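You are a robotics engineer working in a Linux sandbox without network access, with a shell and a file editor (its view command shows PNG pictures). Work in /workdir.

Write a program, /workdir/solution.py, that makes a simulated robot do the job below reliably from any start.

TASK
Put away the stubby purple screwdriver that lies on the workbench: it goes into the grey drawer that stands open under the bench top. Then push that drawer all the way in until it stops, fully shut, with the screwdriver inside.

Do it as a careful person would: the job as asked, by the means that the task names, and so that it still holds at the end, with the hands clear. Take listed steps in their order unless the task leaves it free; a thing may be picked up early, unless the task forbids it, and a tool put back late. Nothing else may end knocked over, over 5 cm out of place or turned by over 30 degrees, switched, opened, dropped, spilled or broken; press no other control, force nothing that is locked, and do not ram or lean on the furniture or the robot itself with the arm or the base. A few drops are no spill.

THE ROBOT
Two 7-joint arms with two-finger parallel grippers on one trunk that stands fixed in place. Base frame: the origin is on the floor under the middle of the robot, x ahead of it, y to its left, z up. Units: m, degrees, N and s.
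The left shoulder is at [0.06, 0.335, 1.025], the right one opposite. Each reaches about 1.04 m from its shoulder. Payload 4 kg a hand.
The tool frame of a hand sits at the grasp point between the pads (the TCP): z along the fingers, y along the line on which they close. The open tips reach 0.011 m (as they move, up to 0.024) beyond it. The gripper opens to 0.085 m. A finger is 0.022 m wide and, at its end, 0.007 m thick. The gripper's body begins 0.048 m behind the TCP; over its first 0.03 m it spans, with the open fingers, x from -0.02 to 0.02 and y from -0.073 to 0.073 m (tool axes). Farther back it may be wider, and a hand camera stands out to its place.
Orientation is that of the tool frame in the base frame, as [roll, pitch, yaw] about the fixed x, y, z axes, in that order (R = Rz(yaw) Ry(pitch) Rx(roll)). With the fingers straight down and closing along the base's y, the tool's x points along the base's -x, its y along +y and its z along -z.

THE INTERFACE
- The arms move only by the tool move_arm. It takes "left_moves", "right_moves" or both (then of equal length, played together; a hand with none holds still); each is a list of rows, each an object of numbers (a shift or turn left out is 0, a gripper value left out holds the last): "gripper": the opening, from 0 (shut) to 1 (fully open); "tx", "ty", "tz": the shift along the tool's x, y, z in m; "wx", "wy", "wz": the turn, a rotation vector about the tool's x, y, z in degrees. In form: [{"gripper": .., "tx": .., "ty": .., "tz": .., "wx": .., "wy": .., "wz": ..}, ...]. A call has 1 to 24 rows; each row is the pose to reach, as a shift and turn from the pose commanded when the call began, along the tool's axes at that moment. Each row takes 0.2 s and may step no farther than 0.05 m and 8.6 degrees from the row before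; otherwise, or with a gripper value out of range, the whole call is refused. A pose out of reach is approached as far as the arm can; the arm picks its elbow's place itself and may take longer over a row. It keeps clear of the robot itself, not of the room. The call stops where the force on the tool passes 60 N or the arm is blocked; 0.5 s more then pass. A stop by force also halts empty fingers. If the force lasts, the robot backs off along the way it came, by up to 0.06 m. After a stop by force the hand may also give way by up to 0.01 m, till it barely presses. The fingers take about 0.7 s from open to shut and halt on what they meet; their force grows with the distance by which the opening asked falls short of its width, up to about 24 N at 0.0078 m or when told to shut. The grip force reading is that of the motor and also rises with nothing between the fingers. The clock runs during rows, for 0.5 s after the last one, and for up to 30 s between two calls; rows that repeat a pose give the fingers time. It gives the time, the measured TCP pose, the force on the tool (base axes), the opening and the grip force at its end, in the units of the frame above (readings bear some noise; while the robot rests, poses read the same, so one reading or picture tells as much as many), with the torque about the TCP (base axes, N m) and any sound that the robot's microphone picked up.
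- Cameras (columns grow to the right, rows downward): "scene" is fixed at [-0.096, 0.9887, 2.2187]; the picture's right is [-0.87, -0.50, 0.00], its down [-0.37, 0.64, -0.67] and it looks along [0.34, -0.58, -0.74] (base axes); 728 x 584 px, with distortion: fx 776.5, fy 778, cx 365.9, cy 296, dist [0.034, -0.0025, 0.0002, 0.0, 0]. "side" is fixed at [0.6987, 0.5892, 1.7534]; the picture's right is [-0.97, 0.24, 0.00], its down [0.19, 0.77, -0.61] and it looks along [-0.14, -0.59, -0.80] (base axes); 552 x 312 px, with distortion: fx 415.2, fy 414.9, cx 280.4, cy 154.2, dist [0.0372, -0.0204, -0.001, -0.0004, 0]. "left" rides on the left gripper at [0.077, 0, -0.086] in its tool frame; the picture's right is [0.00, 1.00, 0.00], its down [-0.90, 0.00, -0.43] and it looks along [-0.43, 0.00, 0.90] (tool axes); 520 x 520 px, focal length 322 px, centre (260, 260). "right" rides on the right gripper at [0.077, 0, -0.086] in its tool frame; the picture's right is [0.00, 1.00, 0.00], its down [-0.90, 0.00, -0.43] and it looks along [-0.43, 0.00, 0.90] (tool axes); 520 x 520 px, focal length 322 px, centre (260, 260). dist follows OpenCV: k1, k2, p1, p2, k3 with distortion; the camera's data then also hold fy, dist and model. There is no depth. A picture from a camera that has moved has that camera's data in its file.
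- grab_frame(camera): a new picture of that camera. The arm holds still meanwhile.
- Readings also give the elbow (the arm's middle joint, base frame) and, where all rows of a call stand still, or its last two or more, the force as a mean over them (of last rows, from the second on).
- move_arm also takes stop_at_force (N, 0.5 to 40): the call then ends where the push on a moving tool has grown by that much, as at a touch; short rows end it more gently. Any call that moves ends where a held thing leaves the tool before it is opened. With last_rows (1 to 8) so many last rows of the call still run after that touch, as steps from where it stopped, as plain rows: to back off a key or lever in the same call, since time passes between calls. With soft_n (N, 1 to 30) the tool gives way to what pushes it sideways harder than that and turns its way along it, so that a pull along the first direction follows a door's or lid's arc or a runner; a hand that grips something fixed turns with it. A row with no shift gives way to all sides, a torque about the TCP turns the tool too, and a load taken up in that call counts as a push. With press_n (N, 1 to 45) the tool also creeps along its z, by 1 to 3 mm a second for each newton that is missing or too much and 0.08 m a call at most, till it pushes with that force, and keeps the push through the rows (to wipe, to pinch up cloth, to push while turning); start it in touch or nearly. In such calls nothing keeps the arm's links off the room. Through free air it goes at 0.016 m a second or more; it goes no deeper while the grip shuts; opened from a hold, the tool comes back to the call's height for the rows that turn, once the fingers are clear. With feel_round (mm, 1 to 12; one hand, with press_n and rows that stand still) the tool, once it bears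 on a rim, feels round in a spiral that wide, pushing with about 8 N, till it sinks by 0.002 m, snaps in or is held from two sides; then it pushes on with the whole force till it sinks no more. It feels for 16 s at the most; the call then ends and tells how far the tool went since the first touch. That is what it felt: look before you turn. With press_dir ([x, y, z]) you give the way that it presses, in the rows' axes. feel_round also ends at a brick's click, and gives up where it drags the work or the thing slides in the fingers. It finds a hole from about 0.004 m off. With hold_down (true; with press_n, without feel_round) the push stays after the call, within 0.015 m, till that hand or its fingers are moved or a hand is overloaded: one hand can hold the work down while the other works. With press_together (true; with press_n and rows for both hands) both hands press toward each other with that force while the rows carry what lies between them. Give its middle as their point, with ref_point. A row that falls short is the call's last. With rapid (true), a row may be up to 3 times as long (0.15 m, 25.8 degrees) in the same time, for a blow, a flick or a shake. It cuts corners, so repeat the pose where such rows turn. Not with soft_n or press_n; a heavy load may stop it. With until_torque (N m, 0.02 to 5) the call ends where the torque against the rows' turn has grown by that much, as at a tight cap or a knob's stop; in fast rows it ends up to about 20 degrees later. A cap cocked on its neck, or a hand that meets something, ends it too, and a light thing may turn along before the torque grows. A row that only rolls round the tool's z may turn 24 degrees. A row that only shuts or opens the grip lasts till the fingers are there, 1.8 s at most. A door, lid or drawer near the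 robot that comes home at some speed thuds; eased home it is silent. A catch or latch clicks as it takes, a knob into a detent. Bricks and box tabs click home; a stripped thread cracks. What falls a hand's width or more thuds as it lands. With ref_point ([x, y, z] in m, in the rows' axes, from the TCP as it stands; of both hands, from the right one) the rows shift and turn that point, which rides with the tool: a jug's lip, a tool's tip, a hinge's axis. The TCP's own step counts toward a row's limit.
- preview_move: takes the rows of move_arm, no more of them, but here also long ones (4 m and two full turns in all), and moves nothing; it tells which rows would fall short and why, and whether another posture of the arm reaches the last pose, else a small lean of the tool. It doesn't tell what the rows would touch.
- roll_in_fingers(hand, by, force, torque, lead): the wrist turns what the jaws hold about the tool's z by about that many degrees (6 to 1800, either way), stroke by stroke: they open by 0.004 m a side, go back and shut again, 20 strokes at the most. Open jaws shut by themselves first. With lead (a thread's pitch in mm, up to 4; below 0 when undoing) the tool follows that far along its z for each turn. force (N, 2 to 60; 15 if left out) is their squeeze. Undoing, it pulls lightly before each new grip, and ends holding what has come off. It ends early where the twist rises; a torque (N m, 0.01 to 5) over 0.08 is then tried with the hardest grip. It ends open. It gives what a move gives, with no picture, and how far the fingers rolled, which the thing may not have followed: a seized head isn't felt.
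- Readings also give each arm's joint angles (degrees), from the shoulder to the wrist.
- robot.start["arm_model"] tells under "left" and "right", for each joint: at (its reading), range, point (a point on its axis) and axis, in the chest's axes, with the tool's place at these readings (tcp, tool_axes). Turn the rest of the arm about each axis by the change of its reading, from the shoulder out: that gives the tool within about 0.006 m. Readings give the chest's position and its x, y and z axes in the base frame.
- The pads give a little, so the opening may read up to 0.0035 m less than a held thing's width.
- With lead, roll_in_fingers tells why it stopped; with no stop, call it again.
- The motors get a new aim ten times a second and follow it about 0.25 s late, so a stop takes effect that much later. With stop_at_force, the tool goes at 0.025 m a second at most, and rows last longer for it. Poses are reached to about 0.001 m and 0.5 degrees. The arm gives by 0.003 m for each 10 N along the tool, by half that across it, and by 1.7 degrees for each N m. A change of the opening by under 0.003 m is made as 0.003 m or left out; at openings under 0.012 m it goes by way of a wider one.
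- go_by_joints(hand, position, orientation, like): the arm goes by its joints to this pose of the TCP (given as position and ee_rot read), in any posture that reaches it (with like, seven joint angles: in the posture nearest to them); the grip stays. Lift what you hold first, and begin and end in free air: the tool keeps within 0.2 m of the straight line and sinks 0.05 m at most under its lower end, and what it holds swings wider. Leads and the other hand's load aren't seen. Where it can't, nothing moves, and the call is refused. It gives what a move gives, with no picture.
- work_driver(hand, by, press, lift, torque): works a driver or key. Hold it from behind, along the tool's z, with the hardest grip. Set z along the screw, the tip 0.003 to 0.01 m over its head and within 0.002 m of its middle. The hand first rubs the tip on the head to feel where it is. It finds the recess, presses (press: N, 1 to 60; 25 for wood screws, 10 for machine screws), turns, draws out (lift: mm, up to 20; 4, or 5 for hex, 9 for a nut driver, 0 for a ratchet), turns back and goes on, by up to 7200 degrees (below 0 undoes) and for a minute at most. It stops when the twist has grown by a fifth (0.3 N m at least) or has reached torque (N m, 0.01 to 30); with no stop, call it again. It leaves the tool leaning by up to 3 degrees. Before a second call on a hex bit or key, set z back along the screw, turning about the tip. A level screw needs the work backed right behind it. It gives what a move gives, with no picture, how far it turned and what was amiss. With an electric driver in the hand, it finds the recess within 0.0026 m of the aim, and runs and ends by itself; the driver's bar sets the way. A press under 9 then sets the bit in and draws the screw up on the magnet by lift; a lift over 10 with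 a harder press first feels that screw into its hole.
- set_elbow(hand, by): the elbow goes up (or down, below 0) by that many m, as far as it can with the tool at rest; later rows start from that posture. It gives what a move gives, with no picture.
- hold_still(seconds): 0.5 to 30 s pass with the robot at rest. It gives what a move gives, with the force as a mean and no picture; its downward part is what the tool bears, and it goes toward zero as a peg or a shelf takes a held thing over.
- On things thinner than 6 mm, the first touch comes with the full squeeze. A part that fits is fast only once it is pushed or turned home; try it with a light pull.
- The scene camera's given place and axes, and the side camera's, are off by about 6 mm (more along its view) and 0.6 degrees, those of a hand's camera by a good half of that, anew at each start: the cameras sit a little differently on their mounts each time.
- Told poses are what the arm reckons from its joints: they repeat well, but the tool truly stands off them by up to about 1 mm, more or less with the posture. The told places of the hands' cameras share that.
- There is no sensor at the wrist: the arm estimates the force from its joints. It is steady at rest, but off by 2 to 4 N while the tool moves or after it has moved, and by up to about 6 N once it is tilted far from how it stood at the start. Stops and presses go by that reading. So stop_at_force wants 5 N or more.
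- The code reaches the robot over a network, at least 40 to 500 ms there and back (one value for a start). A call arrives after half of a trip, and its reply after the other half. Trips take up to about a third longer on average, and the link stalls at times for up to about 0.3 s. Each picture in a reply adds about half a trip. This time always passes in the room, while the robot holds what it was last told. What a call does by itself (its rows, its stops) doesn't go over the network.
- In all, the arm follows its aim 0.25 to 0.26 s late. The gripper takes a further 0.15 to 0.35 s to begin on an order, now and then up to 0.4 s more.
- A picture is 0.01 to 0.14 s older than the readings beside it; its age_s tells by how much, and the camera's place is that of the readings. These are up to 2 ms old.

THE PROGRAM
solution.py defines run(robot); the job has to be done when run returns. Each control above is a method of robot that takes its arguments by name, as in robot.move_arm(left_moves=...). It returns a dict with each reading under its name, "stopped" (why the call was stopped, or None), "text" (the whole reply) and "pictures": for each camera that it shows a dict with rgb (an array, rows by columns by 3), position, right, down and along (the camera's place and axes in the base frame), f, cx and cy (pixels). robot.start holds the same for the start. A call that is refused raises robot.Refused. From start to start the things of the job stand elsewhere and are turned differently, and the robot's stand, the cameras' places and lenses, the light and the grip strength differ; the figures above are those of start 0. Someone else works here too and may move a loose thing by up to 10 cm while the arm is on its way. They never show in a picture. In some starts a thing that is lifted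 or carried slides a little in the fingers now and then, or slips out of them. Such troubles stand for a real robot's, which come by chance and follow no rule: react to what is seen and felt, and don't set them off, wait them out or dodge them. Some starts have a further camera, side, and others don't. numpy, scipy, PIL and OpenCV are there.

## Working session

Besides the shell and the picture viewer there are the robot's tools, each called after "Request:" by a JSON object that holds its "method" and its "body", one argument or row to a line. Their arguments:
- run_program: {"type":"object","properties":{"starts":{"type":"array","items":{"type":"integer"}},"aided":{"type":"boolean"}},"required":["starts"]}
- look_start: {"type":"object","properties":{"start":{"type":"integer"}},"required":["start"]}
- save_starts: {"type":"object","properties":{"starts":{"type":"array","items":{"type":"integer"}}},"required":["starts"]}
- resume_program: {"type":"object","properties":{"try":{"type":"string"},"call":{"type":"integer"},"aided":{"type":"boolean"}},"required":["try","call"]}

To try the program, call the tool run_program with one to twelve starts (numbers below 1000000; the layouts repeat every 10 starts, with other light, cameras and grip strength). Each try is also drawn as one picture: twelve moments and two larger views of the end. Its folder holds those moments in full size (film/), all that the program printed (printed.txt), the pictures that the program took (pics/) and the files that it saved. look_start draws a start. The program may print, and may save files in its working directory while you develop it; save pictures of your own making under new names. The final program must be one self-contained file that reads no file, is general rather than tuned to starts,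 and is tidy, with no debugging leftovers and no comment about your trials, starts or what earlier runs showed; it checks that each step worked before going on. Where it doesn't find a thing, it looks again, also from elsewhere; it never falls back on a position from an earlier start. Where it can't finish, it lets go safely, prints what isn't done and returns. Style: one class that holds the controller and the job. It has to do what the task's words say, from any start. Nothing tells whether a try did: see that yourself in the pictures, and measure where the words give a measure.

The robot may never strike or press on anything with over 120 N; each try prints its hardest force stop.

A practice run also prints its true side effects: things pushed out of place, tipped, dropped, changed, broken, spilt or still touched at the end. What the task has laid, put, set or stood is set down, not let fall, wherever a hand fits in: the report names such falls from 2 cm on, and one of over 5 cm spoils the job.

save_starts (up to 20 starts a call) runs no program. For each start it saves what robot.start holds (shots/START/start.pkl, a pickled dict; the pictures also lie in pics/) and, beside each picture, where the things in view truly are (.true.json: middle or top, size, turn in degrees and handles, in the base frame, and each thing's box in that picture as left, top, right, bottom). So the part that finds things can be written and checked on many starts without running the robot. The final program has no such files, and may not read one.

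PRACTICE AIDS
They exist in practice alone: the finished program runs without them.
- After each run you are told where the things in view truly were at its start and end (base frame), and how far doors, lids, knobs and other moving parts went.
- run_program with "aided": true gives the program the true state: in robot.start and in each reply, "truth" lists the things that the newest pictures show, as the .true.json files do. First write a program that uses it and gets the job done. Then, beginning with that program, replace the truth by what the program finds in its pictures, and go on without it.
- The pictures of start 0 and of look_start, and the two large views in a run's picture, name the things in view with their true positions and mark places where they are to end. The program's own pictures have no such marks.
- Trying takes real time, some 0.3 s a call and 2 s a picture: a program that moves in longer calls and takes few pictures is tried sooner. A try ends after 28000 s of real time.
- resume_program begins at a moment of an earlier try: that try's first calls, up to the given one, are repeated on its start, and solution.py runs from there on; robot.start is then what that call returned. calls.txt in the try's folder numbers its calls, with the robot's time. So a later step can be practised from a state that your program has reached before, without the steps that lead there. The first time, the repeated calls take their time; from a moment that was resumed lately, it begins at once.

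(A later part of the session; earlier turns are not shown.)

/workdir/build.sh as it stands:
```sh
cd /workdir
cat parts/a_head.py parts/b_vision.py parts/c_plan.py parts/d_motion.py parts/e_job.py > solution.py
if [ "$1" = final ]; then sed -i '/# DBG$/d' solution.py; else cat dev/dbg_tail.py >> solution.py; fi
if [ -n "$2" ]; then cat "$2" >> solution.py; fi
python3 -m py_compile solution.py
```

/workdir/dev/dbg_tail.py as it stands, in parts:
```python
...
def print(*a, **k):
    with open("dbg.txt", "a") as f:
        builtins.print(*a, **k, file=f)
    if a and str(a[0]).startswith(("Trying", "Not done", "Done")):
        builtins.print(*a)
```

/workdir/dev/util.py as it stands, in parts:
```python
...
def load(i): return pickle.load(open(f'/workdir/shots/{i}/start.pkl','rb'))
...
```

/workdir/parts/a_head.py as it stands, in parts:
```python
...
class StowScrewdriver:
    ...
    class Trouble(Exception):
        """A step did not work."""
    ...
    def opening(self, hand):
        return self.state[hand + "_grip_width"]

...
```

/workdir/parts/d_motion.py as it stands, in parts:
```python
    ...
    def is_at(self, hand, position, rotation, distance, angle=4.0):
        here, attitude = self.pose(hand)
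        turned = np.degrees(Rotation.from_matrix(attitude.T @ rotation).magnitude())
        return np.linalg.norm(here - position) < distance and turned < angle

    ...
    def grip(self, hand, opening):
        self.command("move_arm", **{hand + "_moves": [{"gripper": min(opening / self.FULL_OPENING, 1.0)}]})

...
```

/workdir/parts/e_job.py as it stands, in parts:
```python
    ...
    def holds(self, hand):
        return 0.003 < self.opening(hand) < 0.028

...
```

```bash
cd /workdir && cat parts/e_job.py
```

```text
    # ------------------------------------------------------------------ the job: looking

    def fixed_views(self):
        return [self.look(name) for name in self.fixed_cameras]

    def find_drawer(self):
        """Find the drawer and measure it from straight above."""
        views = self.drawer_views
        views += [self.view(name, picture) for name, picture in self.robot.start["pictures"].items()]
        for bearing in (15.0, -15.0, 50.0, -50.0, 0.0):
            score, guess = self.search_drawer(views)
            self.bench = self.fit_drawer(views, guess)[0]
            print("first fit", round(score, 2), self.bench.round(4))  # DBG
            if score > 2.5:
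                close = self.look_at(self.from_bench((-self.bench[4] / 2, 0.0, self.TRAY_RIM)), 0.45)
                views += close
                self.bench = self.fit_drawer(views, self.bench)[0]
                self.bench, share, length = self.fit_drawer(views, self.bench)
                print("second fit", self.bench.round(4), round(share, 2), round(length, 2))  # DBG
                if close and share > 0.45 and length > 1.0:
                    return
            views += self.look_at(self.turn("z", bearing) @ [0.55, 0.0, self.USUAL_BENCH_HEIGHT], 0.48)
            views += self.fixed_views()
        raise self.Trouble("the open drawer was not found")

    def best_sighting(self, views):
        """The most credible sighting: close by, of the right size, and borne out by other pictures."""
        found = [seen for view in views for seen in self.sightings(view) if seen["distance"] < 0.55 or
                 all(np.linalg.norm(seen["position"] - spot) > 0.03 for spot in self.empty_spots)]

        def doubt(seen):
            agree = sum(np.linalg.norm(seen["position"] - other["position"]) < 0.06 for other in found)
            return seen["distance"] + abs(np.log(seen["size"] / 0.8)) - 0.5 * agree + \
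                10 * max(0.0, self.to_bench(seen["position"])[0] - 0.38)

        return min(found, key=doubt, default=None)

    def find_screwdriver(self, views):
        """Look for the screwdriver: in the given pictures, in new ones, then in the drawer and along the bench.

        That it lies in the drawer is believed only from close by.
        """
        def certain(seen):
            return seen and (seen["place"] == "bench" or seen["distance"] < 0.55)

        seen = self.best_sighting(views)
        if not certain(seen):
            seen = self.best_sighting(self.fixed_views())
        spots = [((-self.bench[4] / 2, 0.0, self.TRAY_FLOOR), 0.0), ((0.15, 0.0, 0.0), 0.0),
                 ((0.0, 0.0, self.TRAY_FLOOR), 40.0), ((0.15, -0.3, 0.0), 0.0), ((0.15, 0.25, 0.0), 0.0),
                 ((0.15, -0.55, 0.0), 0.0)]
        for spot, slant in spots:
            if certain(seen):
                break
            seen = self.best_sighting(self.look_at(self.from_bench(spot), 0.4, slant))
        if not certain(seen):
            raise self.Trouble("the screwdriver was not found")
        return seen

    def look_again(self, hand, seen):
        """The screwdriver as the hand's camera sees it now."""
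        fresh = self.best_sighting([self.look(hand)])
        if fresh is None or fresh["place"] != "bench":
            self.empty_spots.append(seen["position"])
            raise self.Trouble("the screwdriver is no longer where it was seen")
        print("    sighting", fresh["position"].round(4), round(fresh["yaw"], 1), round(fresh["size"], 2))  # DBG
        return dict(fresh, yaw=seen["yaw"] + self.wrap(fresh["yaw"] - seen["yaw"], 180.0))

    # ------------------------------------------------------------------ the job: the screwdriver

    def holds(self, hand):
        return 0.003 < self.opening(hand) < 0.028

    def hover_over(self, seen):
        """Bring the open fingers just over the handle, following it if it has been moved."""
        for _ in range(6):
            grasp = self.plan_grasp(seen)
            print("grasp", *[round(float(v), 3) if k != "hand" else v for k, v in grasp.items()])  # DBG
            hand = grasp["hand"]
            self.use(hand)
            positions, rotations = self.approach_path(seen, grasp)
            if not (self.travel(hand, positions[0], rotations[0]) and self.in_reach(hand, positions[1:], rotations[1:])):
                self.failed_grasps.append((hand, rotations[0]))
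                continue
            self.grip(hand, grasp["opening"])
            for _ in range(4):
                planned, seen = seen, self.look_again(hand, seen)
                moved = np.linalg.norm(seen["position"] - planned["position"])
                positions, rotations = self.approach_path(seen, grasp)
                if self.is_at(hand, positions[1], rotations[1], 0.008):
                    return seen, grasp
                if moved > 0.04 or abs(seen["yaw"] - planned["yaw"]) > 15 or \
                        not self.in_reach(hand, positions[1:], rotations[1:]):
                    break
                self.move(hand, positions[1], rotations[1], 0.08)
        raise self.Trouble("the hand could not be brought over the screwdriver")

    def take(self, seen, grasp):
        """Feel for the bench top on both sides of the handle, see that it lies between the fingers, and close."""
        hand = grasp["hand"]
        positions, rotations = self.approach_path(seen, grasp)
        self.move(hand, positions[1], rotations[1], 0.03)
        if not self.touch_down(hand, positions[2, 2] - 0.04):
            raise self.Trouble("the fingers did not find the bench top")
        self.bench[2] = self.lowest_point(hand)
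        positions, rotations = self.approach_path(self.look_again(hand, seen), grasp)
        if not self.is_at(hand, positions[2], rotations[2], 0.02, 10.0):
            raise self.Trouble("the handle does not lie between the fingers")
        print("    correction", (positions[2] - self.pose(hand)[0]).round(4))  # DBG
        self.move(hand, [np.r_[self.pose(hand)[0][:2], positions[2, 2]], positions[2]], rotations[1:], 0.015)
        self.grip(hand, 0.0)
        print("    closed", self.opening(hand), self.state[hand + "_grasp_force"], round(self.lowest_point(hand), 4))  # DBG
        if self.opening(hand) < 1.5 * self.HANDLE_RADIUS:
            self.crowded = True
            self.failed_grasps.append((hand, rotations[2]))
            raise self.Trouble("the fingers missed the handle")
        if not self.holds(hand):
            raise self.Trouble("the handle lies askew in the fingers")
        self.bench = self.fit_drawer(self.drawer_views, self.bench, height_known=True)[0]
        print("    refit", self.bench.round(4))  # DBG

    def carry(self, hand, positions, rotations, speed):
        reason = self.follow(hand, positions, rotations, speed)
        print("    carried", reason, self.opening(hand), self.to_bench(self.pose(hand)[0]).round(3))  # DBG
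        if not self.holds(hand):
            raise self.Trouble("the screwdriver slipped out of the fingers")
        if reason:
            raise self.Trouble(f"the {hand} hand was stopped: {reason}")

    def carry_over(self, grasp):
        """Set the screwdriver down in the drawer, or on the way there if this grasp does not reach so far.

        If the way turns out to be blocked, it goes back to where it lay.
        """
        hand = grasp["hand"]
        start, attitude = self.pose(hand)
        paths = [path for _, *path in self.plan_carry(grasp, start, attitude, count=6)]
        for positions, rotations in paths + self.nearer_paths(start, attitude):
            if self.in_reach(hand, positions, rotations):
                break
        else:
            self.failed_grasps.append((hand, attitude))
            raise self.Trouble("the arm finds no way on from this grasp")
        try:
            self.carry(hand, positions[:1], rotations[:1], 0.05)
            self.carry(hand, positions[1:-1], rotations[1:-1], 0.08)
            if not self.touch_down(hand, positions[-1, 2] - 0.02):
                raise self.Trouble("there was nothing to set the screwdriver on")
            print("    set down", round(self.lowest_point(hand) - self.bench[2], 4), self.opening(hand))  # DBG
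        except self.Trouble:
            if self.holds(hand):
                self.retrace(hand, positions, rotations, 0.08)
                self.touch_down(hand, start[2] - 0.01)
            raise

    def let_go(self):
        """Open the working hand and take it up."""
        if self.hand is not None:
            if self.opening(self.hand) < self.OPENING - 0.003:
                self.grip(self.hand, self.OPENING)
            self.rise_clear(self.hand)

    def stow(self):
        """Repeat finding, taking and setting down until the screwdriver is seen lying in the drawer."""
        seen = self.find_screwdriver(self.drawer_views)
        for _ in range(10):
            print("seen", seen["place"], self.to_bench(seen["position"]).round(3), round(seen["yaw"]), round(seen["size"], 2), round(seen["distance"], 2))  # DBG
            if seen["place"] == "drawer":
                break
            try:
                seen, grasp = self.hover_over(seen)
                self.take(seen, grasp)
                if grasp["skew"] <= self.MOST_SKEW:
                    self.carry_over(grasp)
            except self.Trouble as trouble:
                print(f"Trying again: {trouble}.")
            self.let_go()
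            seen = self.find_screwdriver([self.look(self.hand)])
        if seen["place"] != "drawer":
            raise self.Trouble("the screwdriver could not be put into the drawer")

    # ------------------------------------------------------------------ the job: the drawer

    def finger_depth(self, hand):
        """How far the shut finger tips stand behind the bench edge."""
        return self.to_bench(self.carried(self.hand_points(0.0), *self.pose(hand)))[0, :, 0].max()

    def press_home(self, hand):
        """Ease the drawer on in small steps until more force no longer moves it; true if it is then shut."""
        inward = self.turn("z", self.bench[3])[:, 0]
        depths = [self.finger_depth(hand)]
        while depths[-1] < self.SHUT_DEPTH + 1.5 * self.SHUT_TOLERANCE and len(depths) < 40:
            position, rotation = self.pose(hand)
            stopped = self.follow(hand, position + 0.003 * inward, rotation, 0.008)
            depths.append(self.finger_depth(hand))
            print(f"{depths[-1] * 1000:.1f}/{-self.force(hand) @ inward:.0f}", end=" ")  # DBG
            home = depths[-1] > self.SHUT_DEPTH - self.SHUT_TOLERANCE
            stands = len(depths) > 3 and depths[-1] - depths[-4] < 0.001
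            if stopped or -self.force(hand) @ inward > self.HARDEST_PUSH or home and stands:
                return home
        return False

    def push(self, pushes, all_the_way):
        """Make the first of these pushes that the arm reaches, and draw back; true if the drawer is shut."""
        for cost, hand, positions, rotations in pushes[:8]:
            self.use(hand)
            self.grip(hand, 0.0)
            print("push", hand, round(cost, 1), np.round(self.push_clearance(positions, rotations), 3))  # DBG
            if self.travel(hand, positions[0], rotations[0]) and self.in_reach(hand, positions[1:], rotations[1:]):
                break
        else:
            raise self.Trouble("no arm reaches along the drawer's travel")
        stopped = self.follow(hand, positions[1:4], rotations[1:4], 0.07)
        shut = False
        if not stopped:
            stopped = self.follow(hand, positions[4:-1], rotations[4:-1], 0.017)
            shut = all_the_way and not stopped and self.press_home(hand)
            self.bench[4] = min(self.bench[4], -self.finger_depth(hand))
            position, rotation = self.pose(hand)
            self.follow(hand, position - 0.03 * self.turn("z", self.bench[3])[:, 0], rotation, 0.03)
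        print("   pushed", stopped, shut, round(self.bench[4], 4))  # DBG
        self.retrace(hand, positions, rotations, 0.1)
        return shut

    def shut_drawer(self):
        """Push the drawer to its stop.

        Where it stands too near the robot for nearly level fingers, steep ones push it part of the way first.
        """
        leaning = [(first, last) for first in (30, 45, 60, 75) for last in (65, 75, 85) if first <= last]
        for _ in range(4):
            pushes = self.plan_push(self.SHUT_DEPTH, -0.145, leaning)
            if self.bench[4] > 0.12 and (not pushes or pushes[0][0] > 8):
                self.push(self.plan_push(-0.06, -0.08, [(tilt, tilt) for tilt in (10, 20, 30)]), False)
            elif self.push(pushes, True):
                return
        raise self.Trouble("the drawer did not go all the way in")

    def run(self):
        left_to_do = "the screwdriver is not in the drawer and the drawer is not shut"
        try:
            self.find_drawer()
            self.stow()
            left_to_do = "the screwdriver is in the drawer, but the drawer is not shut"
            self.shut_drawer()
            print("Done: the screwdriver is in the drawer and the drawer is shut.")
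        except self.Trouble as trouble:
            print(f"Not done: {left_to_do}, as {trouble}.")
            self.let_go()


def run(robot):
    StowScrewdriver(robot).run()
```

```bash
cd /workdir && cat parts/c_plan.py
```

```text
    # ------------------------------------------------------------------ clearance

    def hand_points(self, opening):
        """Points on the surface of the hand and wrist, in the tool frame."""
        opening = round(opening, 3)
        if opening not in self.hand_shapes:
            points = [self.dotted(a, b, 0.012) for part in self.hand_parts(opening) for a, b in self.edges(part)]
            ring = np.radians(np.arange(0, 360, 30))
            for z, radius in ((-0.16, 0.042), (-0.20, 0.045), (-0.24, 0.048), (-0.28, 0.065), (-0.32, 0.065)):
                points.append(np.stack([radius * np.cos(ring), radius * np.sin(ring), np.full_like(ring, z)], 1))
            self.hand_shapes[opening] = np.unique(np.round(np.vstack(points), 4), axis=0)
        return self.hand_shapes[opening]

    def bench_boxes(self):
        """The bench top, and the frame and neighbouring handles under it."""
        return [((0.0, -2.0, -self.TOP_THICKNESS), (0.8, 2.0, 0.0)),
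                ((0.045, self.FRONT_HALF_WIDTH + 0.005, -0.9), (0.8, 2.0, 0.0)),
                ((0.045, -2.0, -0.9), (0.8, -self.FRONT_HALF_WIDTH - 0.005, 0.0)),
                ((0.0, 0.4, -0.12), (0.8, 2.0, 0.0)), ((0.0, -2.0, -0.12), (0.8, -0.4, 0.0))]

    def drawer_boxes(self, out):
        """The drawer's front, handle and side walls."""
        wall = self.TRAY_HALF_WIDTH
        return [self.furniture_boxes(out)[0], ((-out - 0.05, -0.072, -0.11), (-out, 0.072, -0.094)),
                ((-out, wall - 0.006, self.TRAY_FLOOR), (0.1, wall + 0.008, self.TRAY_RIM)),
                ((-out, -wall - 0.008, self.TRAY_FLOOR), (0.1, -wall + 0.006, self.TRAY_RIM))]

    def room_boxes(self, out=None):
        """All that a passing hand keeps away from, with the space that things on the bench take up."""
        return self.bench_boxes() + self.drawer_boxes(self.bench[4] if out is None else out) + [
            ((0.33, -2.0, 0.0), (0.8, 2.0, 0.05)), ((0.48, -2.0, 0.0), (0.8, 2.0, 0.3))]

    @staticmethod
    def distance(points, boxes):
        points = np.reshape(points, (-1, 3))
        return min(np.linalg.norm(points - np.clip(points, low, high), axis=1).min() for low, high in boxes)

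    @staticmethod
    def carried(points, positions, rotations):
        """Tool points in the base frame, for each of several poses."""
        return np.einsum("nij,kj->nki", np.reshape(rotations, (-1, 3, 3)), points) + np.reshape(positions, (-1, 1, 3))

    def arm_clearance(self, hand, joints, out=None):
        """Least gap from the forearm to the room, and from forearm and hand to the robot's frame."""
        elbow, wrist, tcp, tool = self.forward(hand, joints)
        forearm = np.linspace(elbow, wrist, 6)
        frame = [self.BEAM, self.MAST]
        frame += [(arm["shoulder"] - (0.05, 0.05, 0.3), arm["shoulder"] + 0.05) for arm in self.arms.values()]
        return min(self.distance(self.to_bench(forearm), self.room_boxes(out)) - 0.055,
                   self.distance(forearm[2:], frame) - 0.055,
                   self.distance(self.carried(self.hand_points(0.05)[::3], tcp, tool), frame))

    def path_room(self, hand, positions, rotations):
        """Joint angles along paths (poses run along the last but one axis) and each path's least room."""
        joints, room = self.inverse(hand, positions, rotations)
        jumps = np.abs(np.diff(joints, axis=-2)).max((-1, -2))
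        return joints, np.where(jumps < 60.0, room.min(-1), -90.0)

    # ------------------------------------------------------------------ planning

    def grasp_position(self, middle, azimuth, tilt):
        """TCP position at which the pads hold the handle's middle, their tips just off what it lies on."""
        sin, cos = np.sin(np.radians(tilt)), np.cos(np.radians(tilt))
        tip, half_width = self.tip_reach(0.02), 0.011
        cover = self.HANDLE_RADIUS - self.TIP_GAP
        behind = cover * sin / cos
        ahead = min(cover * cos / max(sin, 1e-6), 2 * half_width / cos - behind)
        offset = tip * sin - half_width * cos + (ahead - behind) / 2
        return middle + self.turn("z", azimuth) @ [-offset, 0.0, tip * cos + half_width * sin - cover]

    def approach_path(self, seen, grasp):
        """Looking pose, hovering pose and grasping pose."""
        rotation = self.aim(seen["yaw"] + grasp["turn"], grasp["tilt"], grasp["roll"])
        position = self.grasp_position(seen["position"], seen["yaw"] + grasp["turn"], grasp["tilt"])
        hover = position + self.HOVER * self.UP
        return np.array([hover - 0.11 * rotation[:, 2], hover, position]), np.array([rotation] * 3)

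    def grasp_options(self, seen):
        """Ways to take the handle, best first.

        A far handle is reached by leaning the fingers along it.  If it lies across that direction
        they come down askew, and turn it into line as they close.
        """
        narrowest = self.OPENING - 0.008 * self.crowded
        options = []
        for hand in self.HANDS:
            grasps = [{"hand": hand, "turn": end + skew, "skew": abs(skew), "tilt": tilt, "roll": roll,
                       "opening": narrowest + 0.0006 * abs(skew)}
                      for end, skew, tilt, roll in itertools.product((0, 180), range(-60, 61, 10), range(0, 61, 10), (0, 180))
                      if tilt > 0 and (roll == 180 or tilt <= 20) or tilt == skew == roll == 0]
            paths = [self.approach_path(seen, grasp) for grasp in grasps]
            rooms = self.path_room(hand, np.array([p[0] for p in paths]), np.array([p[1] for p in paths]))[1]
            for grasp, (positions, rotations), room in zip(grasps, paths, rooms):
                if room > 5 and not any(hand == failed and np.allclose(rotation, rotations[0], atol=0.08)
                                        for failed, rotation in self.failed_grasps):
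                    cost = (grasp["tilt"] / 20) ** 2 + (grasp["skew"] / 10) ** 2 + max(0.0, 20 - room) / 4 + \
                        3.0 * (self.hand not in (None, hand))
                    if self.crowded:
                        cost += 1200 * self.bulk_behind(seen, grasp, positions[-1], rotations[-1])
                    options.append(dict(grasp, cost=cost))
        return sorted(options, key=lambda grasp: grasp["cost"])

    def bulk_behind(self, seen, grasp, position, rotation):
        """How far the low parts of the hand reach past the handle, toward the things at the bench's back."""
        body = self.to_bench(self.carried(self.hand_points(grasp["opening"]), position, rotation)[0])
        return body[body[:, 2] < 0.07, 0].max() - self.to_bench(seen["position"])[0]

    def plan_grasp(self, seen):
        """The best grasp, counting the way from it into the drawer."""
        best_cost, best = np.inf, None
        for grasp in self.grasp_options(seen)[:40]:
            if grasp["cost"] >= best_cost:
                break
            positions, rotations = self.approach_path(seen, grasp)
            if self.arm_clearance(grasp["hand"], self.inverse(grasp["hand"], positions, rotations)[0]) > 0.02:
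                carries = self.plan_carry(grasp, positions[-1], rotations[-1])
                cost = grasp["cost"] + (carries[0][0] if carries else 50.0)
                if cost < best_cost:
                    best_cost, best = cost, grasp
        if best is None:
            raise self.Trouble("the screwdriver lies out of reach")
        return best

    def carry_path(self, start, rotation, grasp, spin, deep, wide):
        """Low over the bench to its edge, out over the drawer and down to the drawer's floor."""
        lifted = start + self.LIFT * self.UP
        azimuth = self.azimuth(rotation, grasp["roll"]) + spin
        middle = self.from_bench((deep, wide, self.TRAY_FLOOR + self.HANDLE_RADIUS))
        end = self.grasp_position(middle, azimuth, grasp["tilt"])
        over = np.r_[end[:2], lifted[2]]
        edge = over + self.turn("z", self.bench[3]) @ [0.06 - deep, 0.0, 0.0]
        positions = np.vstack([np.linspace(lifted, edge, 8), np.linspace(edge, over, 4)[1:],
                               np.linspace(over, end, 6)[1:]])
        spins = spin * np.minimum(np.arange(len(positions)) / 7, 1)
        return positions, self.turn("z", spins[:, None]) @ rotation

    @staticmethod
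    def azimuth(rotation, roll):
        """The azimuth that aim() was given for this rotation."""
        side = rotation[:, 1] * np.cos(np.radians(roll))
        return np.degrees(np.arctan2(-side[0], side[1]))

    def plan_carry(self, grasp, start, rotation, count=1):
        """The best few paths from a grasp into the drawer, each with its cost."""
        hand, out = grasp["hand"], self.bench[4]
        middle = (self.FRONT_THICKNESS - out) / 2
        across = self.bench[3] + 90.0 - self.azimuth(rotation, grasp["roll"])
        spins = [spin for spin in self.wrap(across, 15.0) + np.arange(-195, 196, 15)]
        choices = list(itertools.product(spins, (middle - 0.02, middle, middle + 0.02), (-0.12, -0.06, 0.0, 0.06, 0.12)))
        paths = [self.carry_path(start, rotation, grasp, *choice) for choice in choices]
        joints, rooms = self.path_room(hand, np.array([p[0] for p in paths]), np.array([p[1] for p in paths]))
        points = self.hand_points(self.OPENING)
        boxes = self.bench_boxes() + self.drawer_boxes(out)
        ranked = []
        for (spin, _, wide), (positions, rotations), angles, room in zip(choices, paths, joints, rooms):
            if room > 5:
                # The way down is straight, so the boxes reach down as far as the hand has to pass them.
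                body = self.to_bench(self.carried(points, positions[-1], rotations[-1]))
                gap = self.distance(body, [((low[0], low[1], -1.0), high) for low, high in boxes])
                cost = max(0.0, 0.04 - gap) * 300 + max(0.0, 25 - room) / 5 + abs(spin) / 90 + abs(wide) * 8
                if gap > 0.018:
                    ranked.append((cost, len(ranked), positions, rotations, angles))
        clear = ((cost, positions, rotations) for cost, _, positions, rotations, angles in sorted(ranked)
                 if self.arm_clearance(hand, angles) > 0.02)
        return list(itertools.islice(clear, count))

    def nearer_paths(self, start, rotation):
        """Paths that only bring the screwdriver toward the bench edge, where it is easier to take; longest first."""
        lifted = start + self.LIFT * self.UP
        way = (self.from_bench((0.08, 0.0, 0.0)) - start) * [1, 1, 0]
        return [(np.vstack([np.linspace(lifted, lifted + share * way, 5), start + share * way]), np.array([rotation] * 6))
                for share in (1.0, 0.6, 0.3)]

    def push_path(self, goal, height, wide, slant, tilts, roll):
        """From above down in front of the drawer, then along its travel till the front is at the goal.

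        The fingers may lean further over on the way, to get in under the bench top.  The last pose
        allows for a drawer that goes in farther than expected.
        """
        start = -self.bench[4] - self.PUSH_RUN_UP
        deeps = np.r_[[start] * 3, np.linspace(start, goal - 0.03, 9), goal + 0.012]
        heights = np.r_[np.linspace(0.08, height, 4), np.full(9, height)]
        rotations = self.aim(self.bench[3] + slant, np.interp(deeps, (start, goal - 0.04), tilts), roll)
        tips = self.from_bench(np.stack([deeps, np.full_like(deeps, wide), heights], 1))
        return tips - self.tip_reach(0.0) * rotations[:, :, 2], rotations

    def push_clearance(self, positions, rotations):
        """Least gap from the hand to the bench, and from all but the finger tips to the moving drawer."""
        points = self.hand_points(0.0)
        tips = points[:, 2] > -0.02
        body = self.to_bench(self.carried(points, positions, rotations))
        outs = np.minimum(self.bench[4], -body[:, tips, 0].max(1))
        to_drawer = min(self.distance(part[~tips], self.drawer_boxes(out)) for part, out in zip(body, outs))
        return self.distance(body, self.bench_boxes()), to_drawer

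    def plan_push(self, goal, height, tilts):
        """Ways to push the drawer's front, beside its handle, with shut fingers; best first."""
        choices = list(itertools.product((-0.16, 0.16), range(-30, 31, 15), tilts, range(-90, 91, 30)))
        paths = [self.push_path(goal, height, *choice) for choice in choices]
        options = []
        for hand in self.HANDS:
            joints, rooms = self.path_room(hand, np.array([p[0] for p in paths]), np.array([p[1] for p in paths]))
            for (_, slant, (first_tilt, _), _), path, angles, room in zip(choices, paths, joints, rooms):
                if room > 6:
                    cost = max(0.0, 30 - room) / 4 + (slant / 20) ** 2 + (75 - first_tilt) / 20 + \
                        np.abs(np.diff(angles, axis=0)).max() / 12 + 1.0 * (hand != self.hand)
                    options.append((cost, hand, path, angles))
        ranked = []
        for cost, hand, path, angles in sorted(options, key=lambda option: option[0]):
            if len(ranked) >= 40:
                break
            to_arm = self.arm_clearance(hand, angles, -goal)
            if to_arm > 0.025:
                to_bench, to_drawer = self.push_clearance(*path)
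                if to_bench > 0.015 and to_drawer > 0.006:
                    cost += max(0.0, 0.035 - to_bench) * 250 + max(0.0, 0.016 - to_drawer) * 150 + \
                        max(0.0, 0.07 - to_arm) * 60
                    ranked.append((cost, hand, *path))
        return sorted(ranked, key=lambda option: option[0])
```

```bash
cd /workdir && cat parts/b_vision.py; cat dev/harness_body.py; cat dev/mk.py
```

```text
    # ------------------------------------------------------------------ pictures

    def view(self, name, picture):
        """A picture with its colour measures and the mask of what the robot itself hides."""
        view = dict(picture, name=name, position=np.array(picture["position"], float),
                    axes=np.array([picture["right"], picture["down"], picture["along"]], float),
                    focal=np.array([picture["f"], picture.get("fy", picture["f"])]),
                    centre=np.array([picture["cx"], picture["cy"]]) - 0.5,
                    dist=np.array(picture.get("dist", np.zeros(5)), float))
        logs = np.log(cv2.GaussianBlur(picture["rgb"].astype(np.float32), (0, 0), 0.8) + 8.0)
        view["logs"] = logs
        view["hidden"] = self.robot_mask(view)
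        warmth = logs[..., 0] - logs[..., 2]
        plain = ~view["hidden"] & (logs[..., 1] > 4.2) & (warmth > -0.3) & (warmth < 0.8)
        wood = np.clip(np.percentile(warmth[plain], 65), 0.25, 0.6) if plain.any() else 0.4
        view["grey"] = np.clip((wood - 0.05 - warmth) / 0.28, 0, 1).astype(np.float32)
        view["grey"][warmth < wood - 0.85] = 0
        return view

    def look(self, camera):
        return self.view(camera, self.robot.grab_frame(camera=camera)["pictures"][camera])

    @staticmethod
    def project(view, points):
        """Pixels and depths of points of the base frame."""
        local = (np.asarray(points) - view["position"]) @ view["axes"].T
        depth = local[..., 2]
        flat = local[..., :2] / np.maximum(depth, 1e-3)[..., None]
        r2 = np.minimum(np.sum(flat ** 2, -1, keepdims=True), 2.0)
        return flat * (1 + view["dist"][0] * r2 + view["dist"][1] * r2 ** 2) * view["focal"] + view["centre"], depth

    @staticmethod
    def rays(view, pixels):
        bent = (np.asarray(pixels, float) - view["centre"]) / view["focal"]
        flat = bent
        for _ in range(3):
            r2 = np.sum(flat ** 2, -1, keepdims=True)
            flat = bent / (1 + view["dist"][0] * r2 + view["dist"][1] * r2 ** 2)
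        return np.concatenate([flat, np.ones_like(flat[..., :1])], -1) @ view["axes"]

    def on_plane(self, view, pixels, height):
        rays = self.rays(view, pixels)
        return view["position"] + rays * (height - view["position"][2]) / np.minimum(rays[..., 2:], -1e-3)

    @staticmethod
    def sample(image, pixels, outside=0.0):
        grid = np.clip(pixels, -1e4, 1e4).astype(np.float32).reshape(-1, pixels.shape[-2], 2)
        values = cv2.remap(image.astype(np.float32), grid, None, cv2.INTER_LINEAR, borderValue=outside)
        return values.reshape(pixels.shape[:-1])

    def robot_mask(self, view):
        pieces = [self.corners(*self.BEAM), self.corners(*self.MAST),
                  self.corners((-0.10, -0.10, 0.00), (0.10, 0.10, 0.70)),       # pedestal
                  self.corners((-0.22, -0.22, 0.00), (0.22, 0.22, 0.08))]       # foot
        cube = self.corners((-0.05,) * 3, (0.05,) * 3)
        for hand in self.HANDS:
            position, rotation = self.pose(hand)
            shoulder = self.arms[hand]["shoulder"]
            chain = [shoulder - 0.28 * self.UP, shoulder, np.array(self.state[hand + "_elbow"]),
                     position - self.arms[hand]["links"][2] * rotation[:, 2], position - 0.19 * rotation[:, 2]]
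            parts = self.hand_parts(self.opening(hand))
            if hand == view["name"]:
                chain, parts = chain[:2], parts[1:2] + parts[5:]
            pieces += [np.vstack([a + cube, b + cube]) for a, b in zip(chain, chain[1:])]
            pieces += [part @ rotation.T + position for part in parts]
        mask = np.zeros(view["rgb"].shape[:2], np.uint8)
        for piece in pieces:
            pixels, depth = self.project(view, piece)
            if np.sum(depth > 0.01) >= 3:
                outline = np.clip(pixels[depth > 0.01], -5e3, 5e3).astype(np.int32)
                cv2.fillConvexPoly(mask, cv2.convexHull(outline), 1)
        return cv2.dilate(mask, np.ones((13, 13), np.uint8)) > 0

    # ------------------------------------------------------------------ finding the drawer

    def search_drawer(self, views):
        """Coarse search of a plan view for a grey oblong that juts out from a wooden edge."""
        cell, count = 0.01, 241
        axis = (np.arange(count) - count // 2) * cell
        plan = np.stack(np.meshgrid(axis, axis), -1)

        def evidence(height):
            points = np.dstack([plan, np.full((count, count), height)])
            total, seen = np.zeros((count, count)), np.zeros((count, count))
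            for view in views:
                pixels, depth = self.project(view, points)
                clear = (self.sample(view["hidden"], pixels, 1.0) < 0.5) & (depth > 0.05)
                total += clear * (2 * self.sample(view["grey"], pixels) - 1)
                seen += clear
            return (total / (seen + 0.5)).astype(np.float32)

        def oblong(table, deep, wide):
            """Mean over an oblong, given in the bench frame, for every place of that frame."""
            index = np.arange(count)
            x0, x1, y0, y1 = (np.clip(index + round(v / cell), 0, count) for v in (*deep, *wide))
            total = table[np.ix_(y1, x1)] - table[np.ix_(y0, x1)] - table[np.ix_(y1, x0)] + table[np.ix_(y0, x0)]
            return total * cell ** 2 / (deep[1] - deep[0]) / (wide[1] - wide[0])

        height = self.USUAL_BENCH_HEIGHT
        maps = evidence(height + self.TRAY_RIM), evidence(height)
        half = self.FRONT_HALF_WIDTH
        best = (-np.inf, None)
        for yaw in np.arange(-110.0, 111.0, 2.5):
            spots = plan @ self.turn("z", yaw)[:2, :2].T
            rim, top = (cv2.integral(self.sample(m, spots / cell + count // 2)) for m in maps)
            edge = oblong(top, (-0.08, -0.01), (-0.2, 0.2)) - oblong(top, (0.0, 0.12), (-0.32, 0.32))
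            for out in (0.15, 0.18, 0.21, 0.24, 0.27, 0.30):
                sides = oblong(rim, (-out, 0.0), (half + 0.02, half + 0.1)) + \
                    oblong(rim, (-out, 0.0), (-half - 0.1, -half - 0.02))
                score = edge + 2 * oblong(rim, (-out, 0.0), (-half, half)) - 0.5 * sides - \
                    oblong(rim, (-out - 0.1, -out - 0.02), (-half, half)) + out
                score[(plan[..., 0] < out + 0.1) | (spots[..., 0] < 0.0)] = -np.inf
                where = np.unravel_index(np.argmax(score), score.shape)
                if score[where] > best[0]:
                    best = (score[where], np.r_[spots[where], height, yaw, out])
        return best

    def furniture_boxes(self, out):
        """Drawer front, tray and bench top as solid boxes in the bench frame."""
        back = -out + self.FRONT_THICKNESS
        return [((-out, -self.FRONT_HALF_WIDTH, self.FRONT_Z[0]), (back, self.FRONT_HALF_WIDTH, self.FRONT_Z[1])),
                ((back, -self.TRAY_HALF_WIDTH, self.TRAY_FLOOR - 0.005),
                 (back + 0.59, self.TRAY_HALF_WIDTH, self.TRAY_RIM)),
                ((0.0, -0.33, -self.TOP_THICKNESS), (0.7, 0.33, 0.0))]

    def cast(self, view, pixels, bench):
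        """For each pixel, whether the model shows the drawer there, and the depth of the model."""
        eye = self.to_bench(view["position"], bench)
        rays = self.rays(view, pixels) @ self.turn("z", bench[3]) + 1e-12
        depths = []
        for box in self.furniture_boxes(bench[4]):
            steps = (np.array(box)[:, None] - eye) / rays
            enter, leave = steps.min(0).max(-1), steps.max(0).min(-1)
            depths.append(np.where((enter < leave) & (enter > 0), enter, np.inf))
        return np.minimum(depths[0], depths[1]) < depths[2], np.min(depths, 0)

    def outline_points(self, bench):
        """Points along the model's edges, and the direction of the edge at each."""
        edges = [edge for box in self.furniture_boxes(bench[4]) for edge in self.edges(self.corners(*box))]
        shares = (np.arange(24) + 0.5)[:, None] / 24
        points = np.concatenate([a + (b - a) * shares for a, b in edges])
        ways = np.repeat([(b - a) / np.linalg.norm(b - a) for a, b in edges], len(shares), 0)
        weights = np.repeat([np.linalg.norm(b - a) / len(shares) for a, b in edges], len(shares))
        return self.from_bench(points, bench), ways @ self.turn("z", bench[3]).T, weights

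    def match_outline(self, view, bench, reach):
        """Pair the model's outline with the nearest step from warm to grey across it."""
        points, ways, weights = self.outline_points(bench)
        pixels, depth = self.project(view, points)
        tangent = self.project(view, points + 0.002 * ways)[0] - pixels
        tangent /= np.maximum(np.linalg.norm(tangent, axis=1, keepdims=True), 1e-9)
        normal = tangent[:, ::-1] * [1, -1]
        ahead, behind = (self.cast(view, pixels + side * 0.3 * normal, bench)[0] for side in (1, -1))
        normal[behind] *= -1
        keep = (ahead != behind) & (depth > 0.05) & (self.cast(view, pixels, bench)[1] > depth - 0.004)
        keep &= self.to_bench(points, bench)[:, 0] < 0.01
        scale = view["focal"][0] / np.maximum(depth, 0.05)
        offsets = np.linspace(-1, 1, 41) * (reach * scale[:, None] + 2.0)
        strip = pixels[:, None] + offsets[..., None] * normal[:, None]
        keep &= self.sample(view["hidden"], strip, 1.0).max(1) < 0.5
        slope = sum(side * self.sample(view["grey"], strip + (side * 2.0 * normal + shift * tangent)[:, None])
                    for side in (1, -1) for shift in (-3, 0, 3)) / 3
        found = keep & (slope.max(1) > 0.35)
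        pull = np.maximum(slope - 0.75 * slope.max(1, keepdims=True), 0) + 1e-9
        target = pixels + (np.sum(pull * offsets, 1) / pull.sum(1))[:, None] * normal
        return {"index": np.flatnonzero(found), "target": target[found], "normal": normal[found] / scale[found, None],
                "weight": weights[found] * np.clip(0.5 / depth[found], 0, 1) ** 4, "expected": weights[keep].sum(),
                "length": weights[found]}

    def fit_drawer(self, views, bench, height_known=False):
        """Fit the model's outline to the pictures; also give the share and length of it that match."""
        def misfit(guess):
            points = self.outline_points(guess)[0]
            return np.concatenate([np.sum((self.project(view, points[m["index"]])[0] - m["target"]) * m["normal"], 1)
                                   for view, m in zip(views, matches)])

        bench, steps = np.array(bench, float), np.diag([1e-3, 1e-3, 0.0 if height_known else 1e-3, 0.2, 1e-3])
        for reach in (0.03, 0.03, 0.02, 0.02, 0.012, 0.012, 0.008):
            matches = [self.match_outline(view, bench, reach) for view in views]
            errors = misfit(bench)
            if len(errors) < 12:
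                return bench, 0.0, 0.0
            slopes = np.stack([misfit(bench + step) - errors for step in steps], 1)
            weights = np.concatenate([m["weight"] for m in matches]) / (1 + (2 * errors / reach) ** 2)
            normal = slopes.T @ (slopes * weights[:, None]) + np.diag([1, 1, 5, 1, 1]) * 2e-9
            bench -= steps @ np.linalg.solve(normal, slopes.T @ (weights * errors))
        length = np.concatenate([m["length"] for m in matches])[np.abs(misfit(bench)) < 0.008].sum()
        return bench, length / sum(m["expected"] for m in matches), length

    # ------------------------------------------------------------------ finding the screwdriver

    @staticmethod
    def purple_patches(view):
        """Filled outlines of the purple patches, as arrays of pixels."""
        red, blue = (view["logs"][..., channel] - view["logs"][..., 1] for channel in (0, 2))
        hue = (red > 0.15 * blue) & (red < 1.1 * blue + 0.1) & (view["logs"][..., 2] > 3.5)
        core = hue & (blue > 0.27) & (red < 0.85 * blue) & (view["logs"][..., 2] > 3.9)
        mask = cv2.morphologyEx((hue & (blue > 0.17)).astype(np.uint8), cv2.MORPH_CLOSE, np.ones((5, 5), np.uint8))
        count, labels = cv2.connectedComponents(mask)
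        sizes, cores = np.bincount(labels.ravel(), minlength=count), np.bincount(labels[core], minlength=count)
        patches = []
        for label in np.flatnonzero((cores >= 6) & (cores > 0.2 * sizes)):
            if label:
                filled = np.zeros_like(mask)
                cv2.fillConvexPoly(filled, cv2.convexHull(cv2.findNonZero((labels == label).astype(np.uint8))), 1)
                patches.append(cv2.findNonZero(filled)[:, 0].astype(float))
        return patches

    def sightings(self, view):
        """Purple things of the handle's size that lie on the bench or in the drawer."""
        found = []
        edge = -0.025 * np.linalg.norm(view["position"] - self.bench[:3])       # in doubt it lies on the bench
        for pixels in self.purple_patches(view):
            middle = pixels.mean(0)
            for place, level in (("bench", 0.0), ("drawer", self.TRAY_FLOOR)):
                height = self.bench[2] + level + self.HANDLE_RADIUS
                deep, wide, _ = self.to_bench(self.on_plane(view, middle, height))
                if place == "bench" and edge < deep < 0.5 and abs(wide) < 0.8:
                    break
                if place == "drawer" and -self.bench[4] < deep < 0.35 and abs(wide) < self.TRAY_HALF_WIDTH:
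                    break
            else:
                continue
            points = self.on_plane(view, pixels, height)
            ray = self.rays(view, middle)
            ray /= np.linalg.norm(ray)
            steps = self.on_plane(view, middle + np.eye(2), height) - self.on_plane(view, middle, height)
            area = len(pixels) * np.linalg.norm(np.cross(*steps)) * abs(ray[2])
            size = area / (2 * self.HANDLE_RADIUS * self.HANDLE_LENGTH)
            if not 0.15 < size < 1.9:
                continue
            # A slanted view smears the handle's thickness along the line of sight.
            spread = np.cov(points[:, :2].T) - np.outer(ray[:2], ray[:2]) * (self.HANDLE_RADIUS / ray[2]) ** 2 / 4
            lengthwise = np.linalg.eigh(spread)[1][:, 1]
            found.append({"place": place, "position": points.mean(0), "size": size,
                          "yaw": np.degrees(np.arctan2(lengthwise[1], lengthwise[0])),
                          "distance": np.linalg.norm(points.mean(0) - view["position"])})
        return found



class Proxy:
    def __init__(self, robot):
        self._robot, self.start = robot, dict(robot.start)
    def __getattr__(self, name):
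        return getattr(self._robot, name)


class Harness(StowScrewdriver):
    sc = {}
    def grasp_options(self, seen):
        options = super().grasp_options(seen)
        if "skew" in self.sc:
            skew, tilt = self.sc.pop("skew")
            return [g for g in options if g["skew"] == skew and g["tilt"] >= tilt]
        return options

    def carry(self, hand, positions, rotations, speed):
        if self.sc.get("slip") and len(positions) > 1:
            n = self.sc["slip"].pop(0)
            if n:
                self.follow(hand, positions[:n], rotations[:n], speed)
            self.grip(hand, 0.032); self.grip(hand, 0.0)
            return super().carry(hand, *self.pose(hand), speed)
        return super().carry(hand, positions, rotations, speed)

    def plan_carry(self, grasp, start, rotation, count=1):
        if count > 1 and self.sc.pop("nocarry", None):
            return []
        return super().plan_carry(grasp, start, rotation, count)

    def find_screwdriver(self, views):
        if self.sc.pop("hide", None):
            real, self.fixed_cameras = self.fixed_cameras, []
            seen = super().find_screwdriver([])
            self.fixed_cameras = real
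            return seen
        seen = super().find_screwdriver(views)
        if "stale" in self.sc:
            dx, dy, dyaw = self.sc.pop("stale")
            seen = dict(seen, position=seen["position"] + self.turn("z", self.bench[3]) @ [dx, dy, 0], yaw=seen["yaw"] + dyaw)
        return seen

    def take(self, seen, grasp):
        if "late" in self.sc:
            side = self.aim(seen["yaw"], 0, 0)[:, 1]
            seen = dict(seen, position=seen["position"] + self.sc.pop("late") * side)
        return super().take(seen, grasp)

    def search_drawer(self, views):
        if self.sc.get("blind"):
            self.sc["blind"] -= 1
            del views[:]
            return 0.0, np.array([0.9, 0.3, 0.86, 20.0, 0.2])
        return super().search_drawer(views)

    def fit_drawer(self, views, bench, height_known=False):
        return super().fit_drawer(views, bench, height_known) if views else (bench, 0, 0)

    def relocate(self, deep, wide, yaw, nudge=0.0):
        home = {h: (*self.pose(h), self.joints(h)) for h in self.HANDS}
        self.find_drawer()
        for _ in range(4):
            seen = self.find_screwdriver(self.drawer_views if not _ else [self.look(self.hand)])
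            goal = self.from_bench((deep, wide, self.HANDLE_RADIUS))
            def path(seen, g, spin):
                P, R = self.approach_path(seen, g)
                end = self.grasp_position(goal, seen["yaw"] + g["turn"] + spin, g["tilt"])
                front = end - self.turn("z", self.bench[3])[:, 0] * 0.04
                up = 0.03 * self.UP
                ps = np.vstack([np.linspace(P[2] + up, front + up, 9), front + 0.01 * self.UP, end + 0.004 * self.UP])
                return ps, self.turn("z", (spin * np.minimum(np.arange(11) / 8, 1))[:, None]) @ R[0]
            best = None
            for g in StowScrewdriver.grasp_options(self, seen):
                if g["skew"] > 20: continue
                base = self.wrap(self.bench[3] + yaw - seen["yaw"] - g["turn"], 180)
                for spin in (base, base - 180 * np.sign(base)):
                    if self.path_room(g["hand"], *path(seen, g, spin))[1] > 6 and best is None:
                        best = g, spin
                if best: break
            if not best:
                builtins.print("cannot stage"); return False
            self.plan_grasp = lambda seen: best[0]
            seen, g = self.hover_over(seen); self.take(seen, g); del self.plan_grasp
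            goal = self.from_bench((deep, wide, self.HANDLE_RADIUS))
            ps, rs = path(seen, g, best[1]); hand = g["hand"]
            self.move(hand, ps[:1], rs[:1]); self.move(hand, ps[1:-1], rs[1:-1]); self.move(hand, ps[-1], rs[-1], 0.02)
            self.touch_down(hand, ps[-1, 2] - 0.02)
            self.grip(hand, 0.028); self.shift(hand, 0.05 * self.UP, 0.05)
            if nudge:
                self.grip(hand, 0.0)
                R = self.aim(self.bench[3], 50.0, 180.0)
                tip = lambda d, z: self.from_bench((d, wide, z)) - 0.0245 * R[:, 2]
                self.rise_clear(hand)
                self.travel(hand, tip(deep - 0.04, 0.13), R)
                self.move(hand, tip(deep - 0.04, 0.012), R, 0.06)
                self.move(hand, tip(deep - 0.018 + nudge, 0.012), R, 0.01)
                self.move(hand, [tip(deep - 0.05, 0.02), tip(deep - 0.05, 0.1)], [R, R], 0.05)
            self.rise_clear(hand); self.grip(hand, 0.085)
            break
        for h in (hand, self.HANDS[hand == "left"]):
            p, r, q = home[h]
            self.command("go_by_joints", hand=h, position=p.tolist(), like=q.tolist(), orientation=Rotation.from_matrix(r).as_euler("xyz", degrees=True).tolist())
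        self.robot.start["pictures"] = {n: self.robot.grab_frame(camera=n)["pictures"][n] for n in self.robot.start["pictures"]}
        return True


def run(robot):
    key = tuple(np.round(robot.start["pictures"]["scene"]["position"], 3).tolist())
    sc = SCENARIOS[key]
    builtins.print("scenario", sc)
    robot = Proxy(robot)
    if "place" in sc:
        if not Harness(robot).relocate(*sc["place"]):
            return
        print("---- staged")
    job = Harness(robot); job.sc = sc
    job.run()
import sys,subprocess; sys.path.insert(0,'dev')
from util import *
sc=eval(sys.argv[1])
S={tuple(np.round(load(i)['pictures']['scene']['position'],3).tolist()):v for i,v in sc.items()}
open('dev/harness.py','w').write(open('dev/harness_body.py').read()+f'\nSCENARIOS={S!r}\n')
subprocess.run('sh build.sh dbg dev/harness.py',shell=True); print(list(sc))
```

```bash
cd /workdir && python3 - <<'E'
import re
p='parts/e_job.py'; s=open(p).read()
s=s.replace('''            if self.opening(self.hand) < self.OPENING - 0.003:
                self.grip(self.hand, self.OPENING)
''','''            self.grip(self.hand, max(self.OPENING, self.opening(self.hand) + 0.012))
''')
s=s.replace('''        if not self.is_at(hand, positions[2], rotations[2], 0.02, 10.0):
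            raise self.Trouble("the handle does not lie between the fingers")
''','''        if not self.is_at(hand, positions[2], rotations[2], 0.02, 10.0):
            raise self.Trouble("the handle does not lie between the fingers")
''')
s=s.replace('''        if not self.holds(hand):
            raise self.Trouble("the handle lies askew in the fingers")
''','''        if not self.holds(hand):
            self.failed_grasps.append((hand, rotations[2]))
            raise self.Trouble("the handle lies askew in the fingers")
''')
open(p,'w').write(s)
p='parts/c_plan.py'; s=open(p).read()
s=s.replace("range(-60, 61, 10), range(0, 61, 10)","range(-50, 51, 10), range(0, 61, 10)")
open(p,'w').write(s)
E
cat dev/summ.py; ls shots | tr '\n' ' '; python3 - <<'E'
import json,glob
for i in range(10):
    f=glob.glob(f'/workdir/shots/{i}/pics/*scene.true.json')
    d=json.load(open(f[0]))
    if i==0: print(json.dumps(d)[:3000])
E
```

```text
import sys,glob,re,numpy as np
for d in sorted(glob.glob(f'/workdir/runs/{sys.argv[1]}_start*'),key=lambda s:int(s.split('start')[1])):
    L=open(d+'/dbg.txt').read().splitlines(); g=lambda k:[l.split(k)[1].strip() for l in L if k in l]
    pushes=[l for l in L if 'pushed' in l]
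    print(d.split('start')[1],'| fit',g('first fit')[0][:4],[x.split(']')[1].strip() for x in g('second fit')],'| grasp',[' '.join(x.split()[:5]) for x in g('grasp ')],'looks',len(g('sighting')),'touch',len(g('touch')),'| set',[x.split()[0] for x in g('set down')],'| push',[x.split()[1] for x in g('push ')],[(p.split()[0],p.split('pushed')[0].split()[-1:]) for p in pushes][-1:],[l[14:50] for l in L if l.startswith(('Try','Not'))])
0 1 10 1019 11 12 120 13 14 15 16 17 18 19 2 2022 231 3 3032 342 4 453 5 564 6 675 7 786 8 897 9 908 {"time_s": 0.0, "things": [{"name": "purple stubby screwdriver", "centre": [0.867, -0.052, 0.871], "size": [0.08, 0.022, 0.022], "yaw": 79.0, "tilt": 0, "foot_top_z": [0.86, 0.882], "box": [224, 245, 250, 265]}, {"name": "left workbench drawer", "centre": [0.641, 0.005, 0.735], "handles": [[0.396, 0.005, 0.758]], "moves": "slides", "axis": [-1.0, 0.0, 0.0], "now": 0.27, "shut_open": [0.0, 0.565], "box": [222, 275, 423, 461]}]}
```

```bash
cd /workdir && python3 dev/mk.py '{0:dict(place=(0.25,0.2,90,0)),1:dict(place=(0.25,0.2,90,0.018)),2:dict(place=(0.285,-0.13,90,0)),3:dict(place=(0.285,-0.13,90,0.018)),4:dict(place=(0.22,0.2,0,0)),5:dict(place=(0.02,0.1,90,0)),6:dict(place=(0.04,-0.3,30,0)),7:dict(place=(0.15,0.35,45,0)),8:dict(place=(0.1,-0.4,120,0)),9:dict(place=(0.28,0.03,20,0))}'
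```

```text
[0, 1, 2, 3, 4, 5, 6, 7, 8, 9]
```

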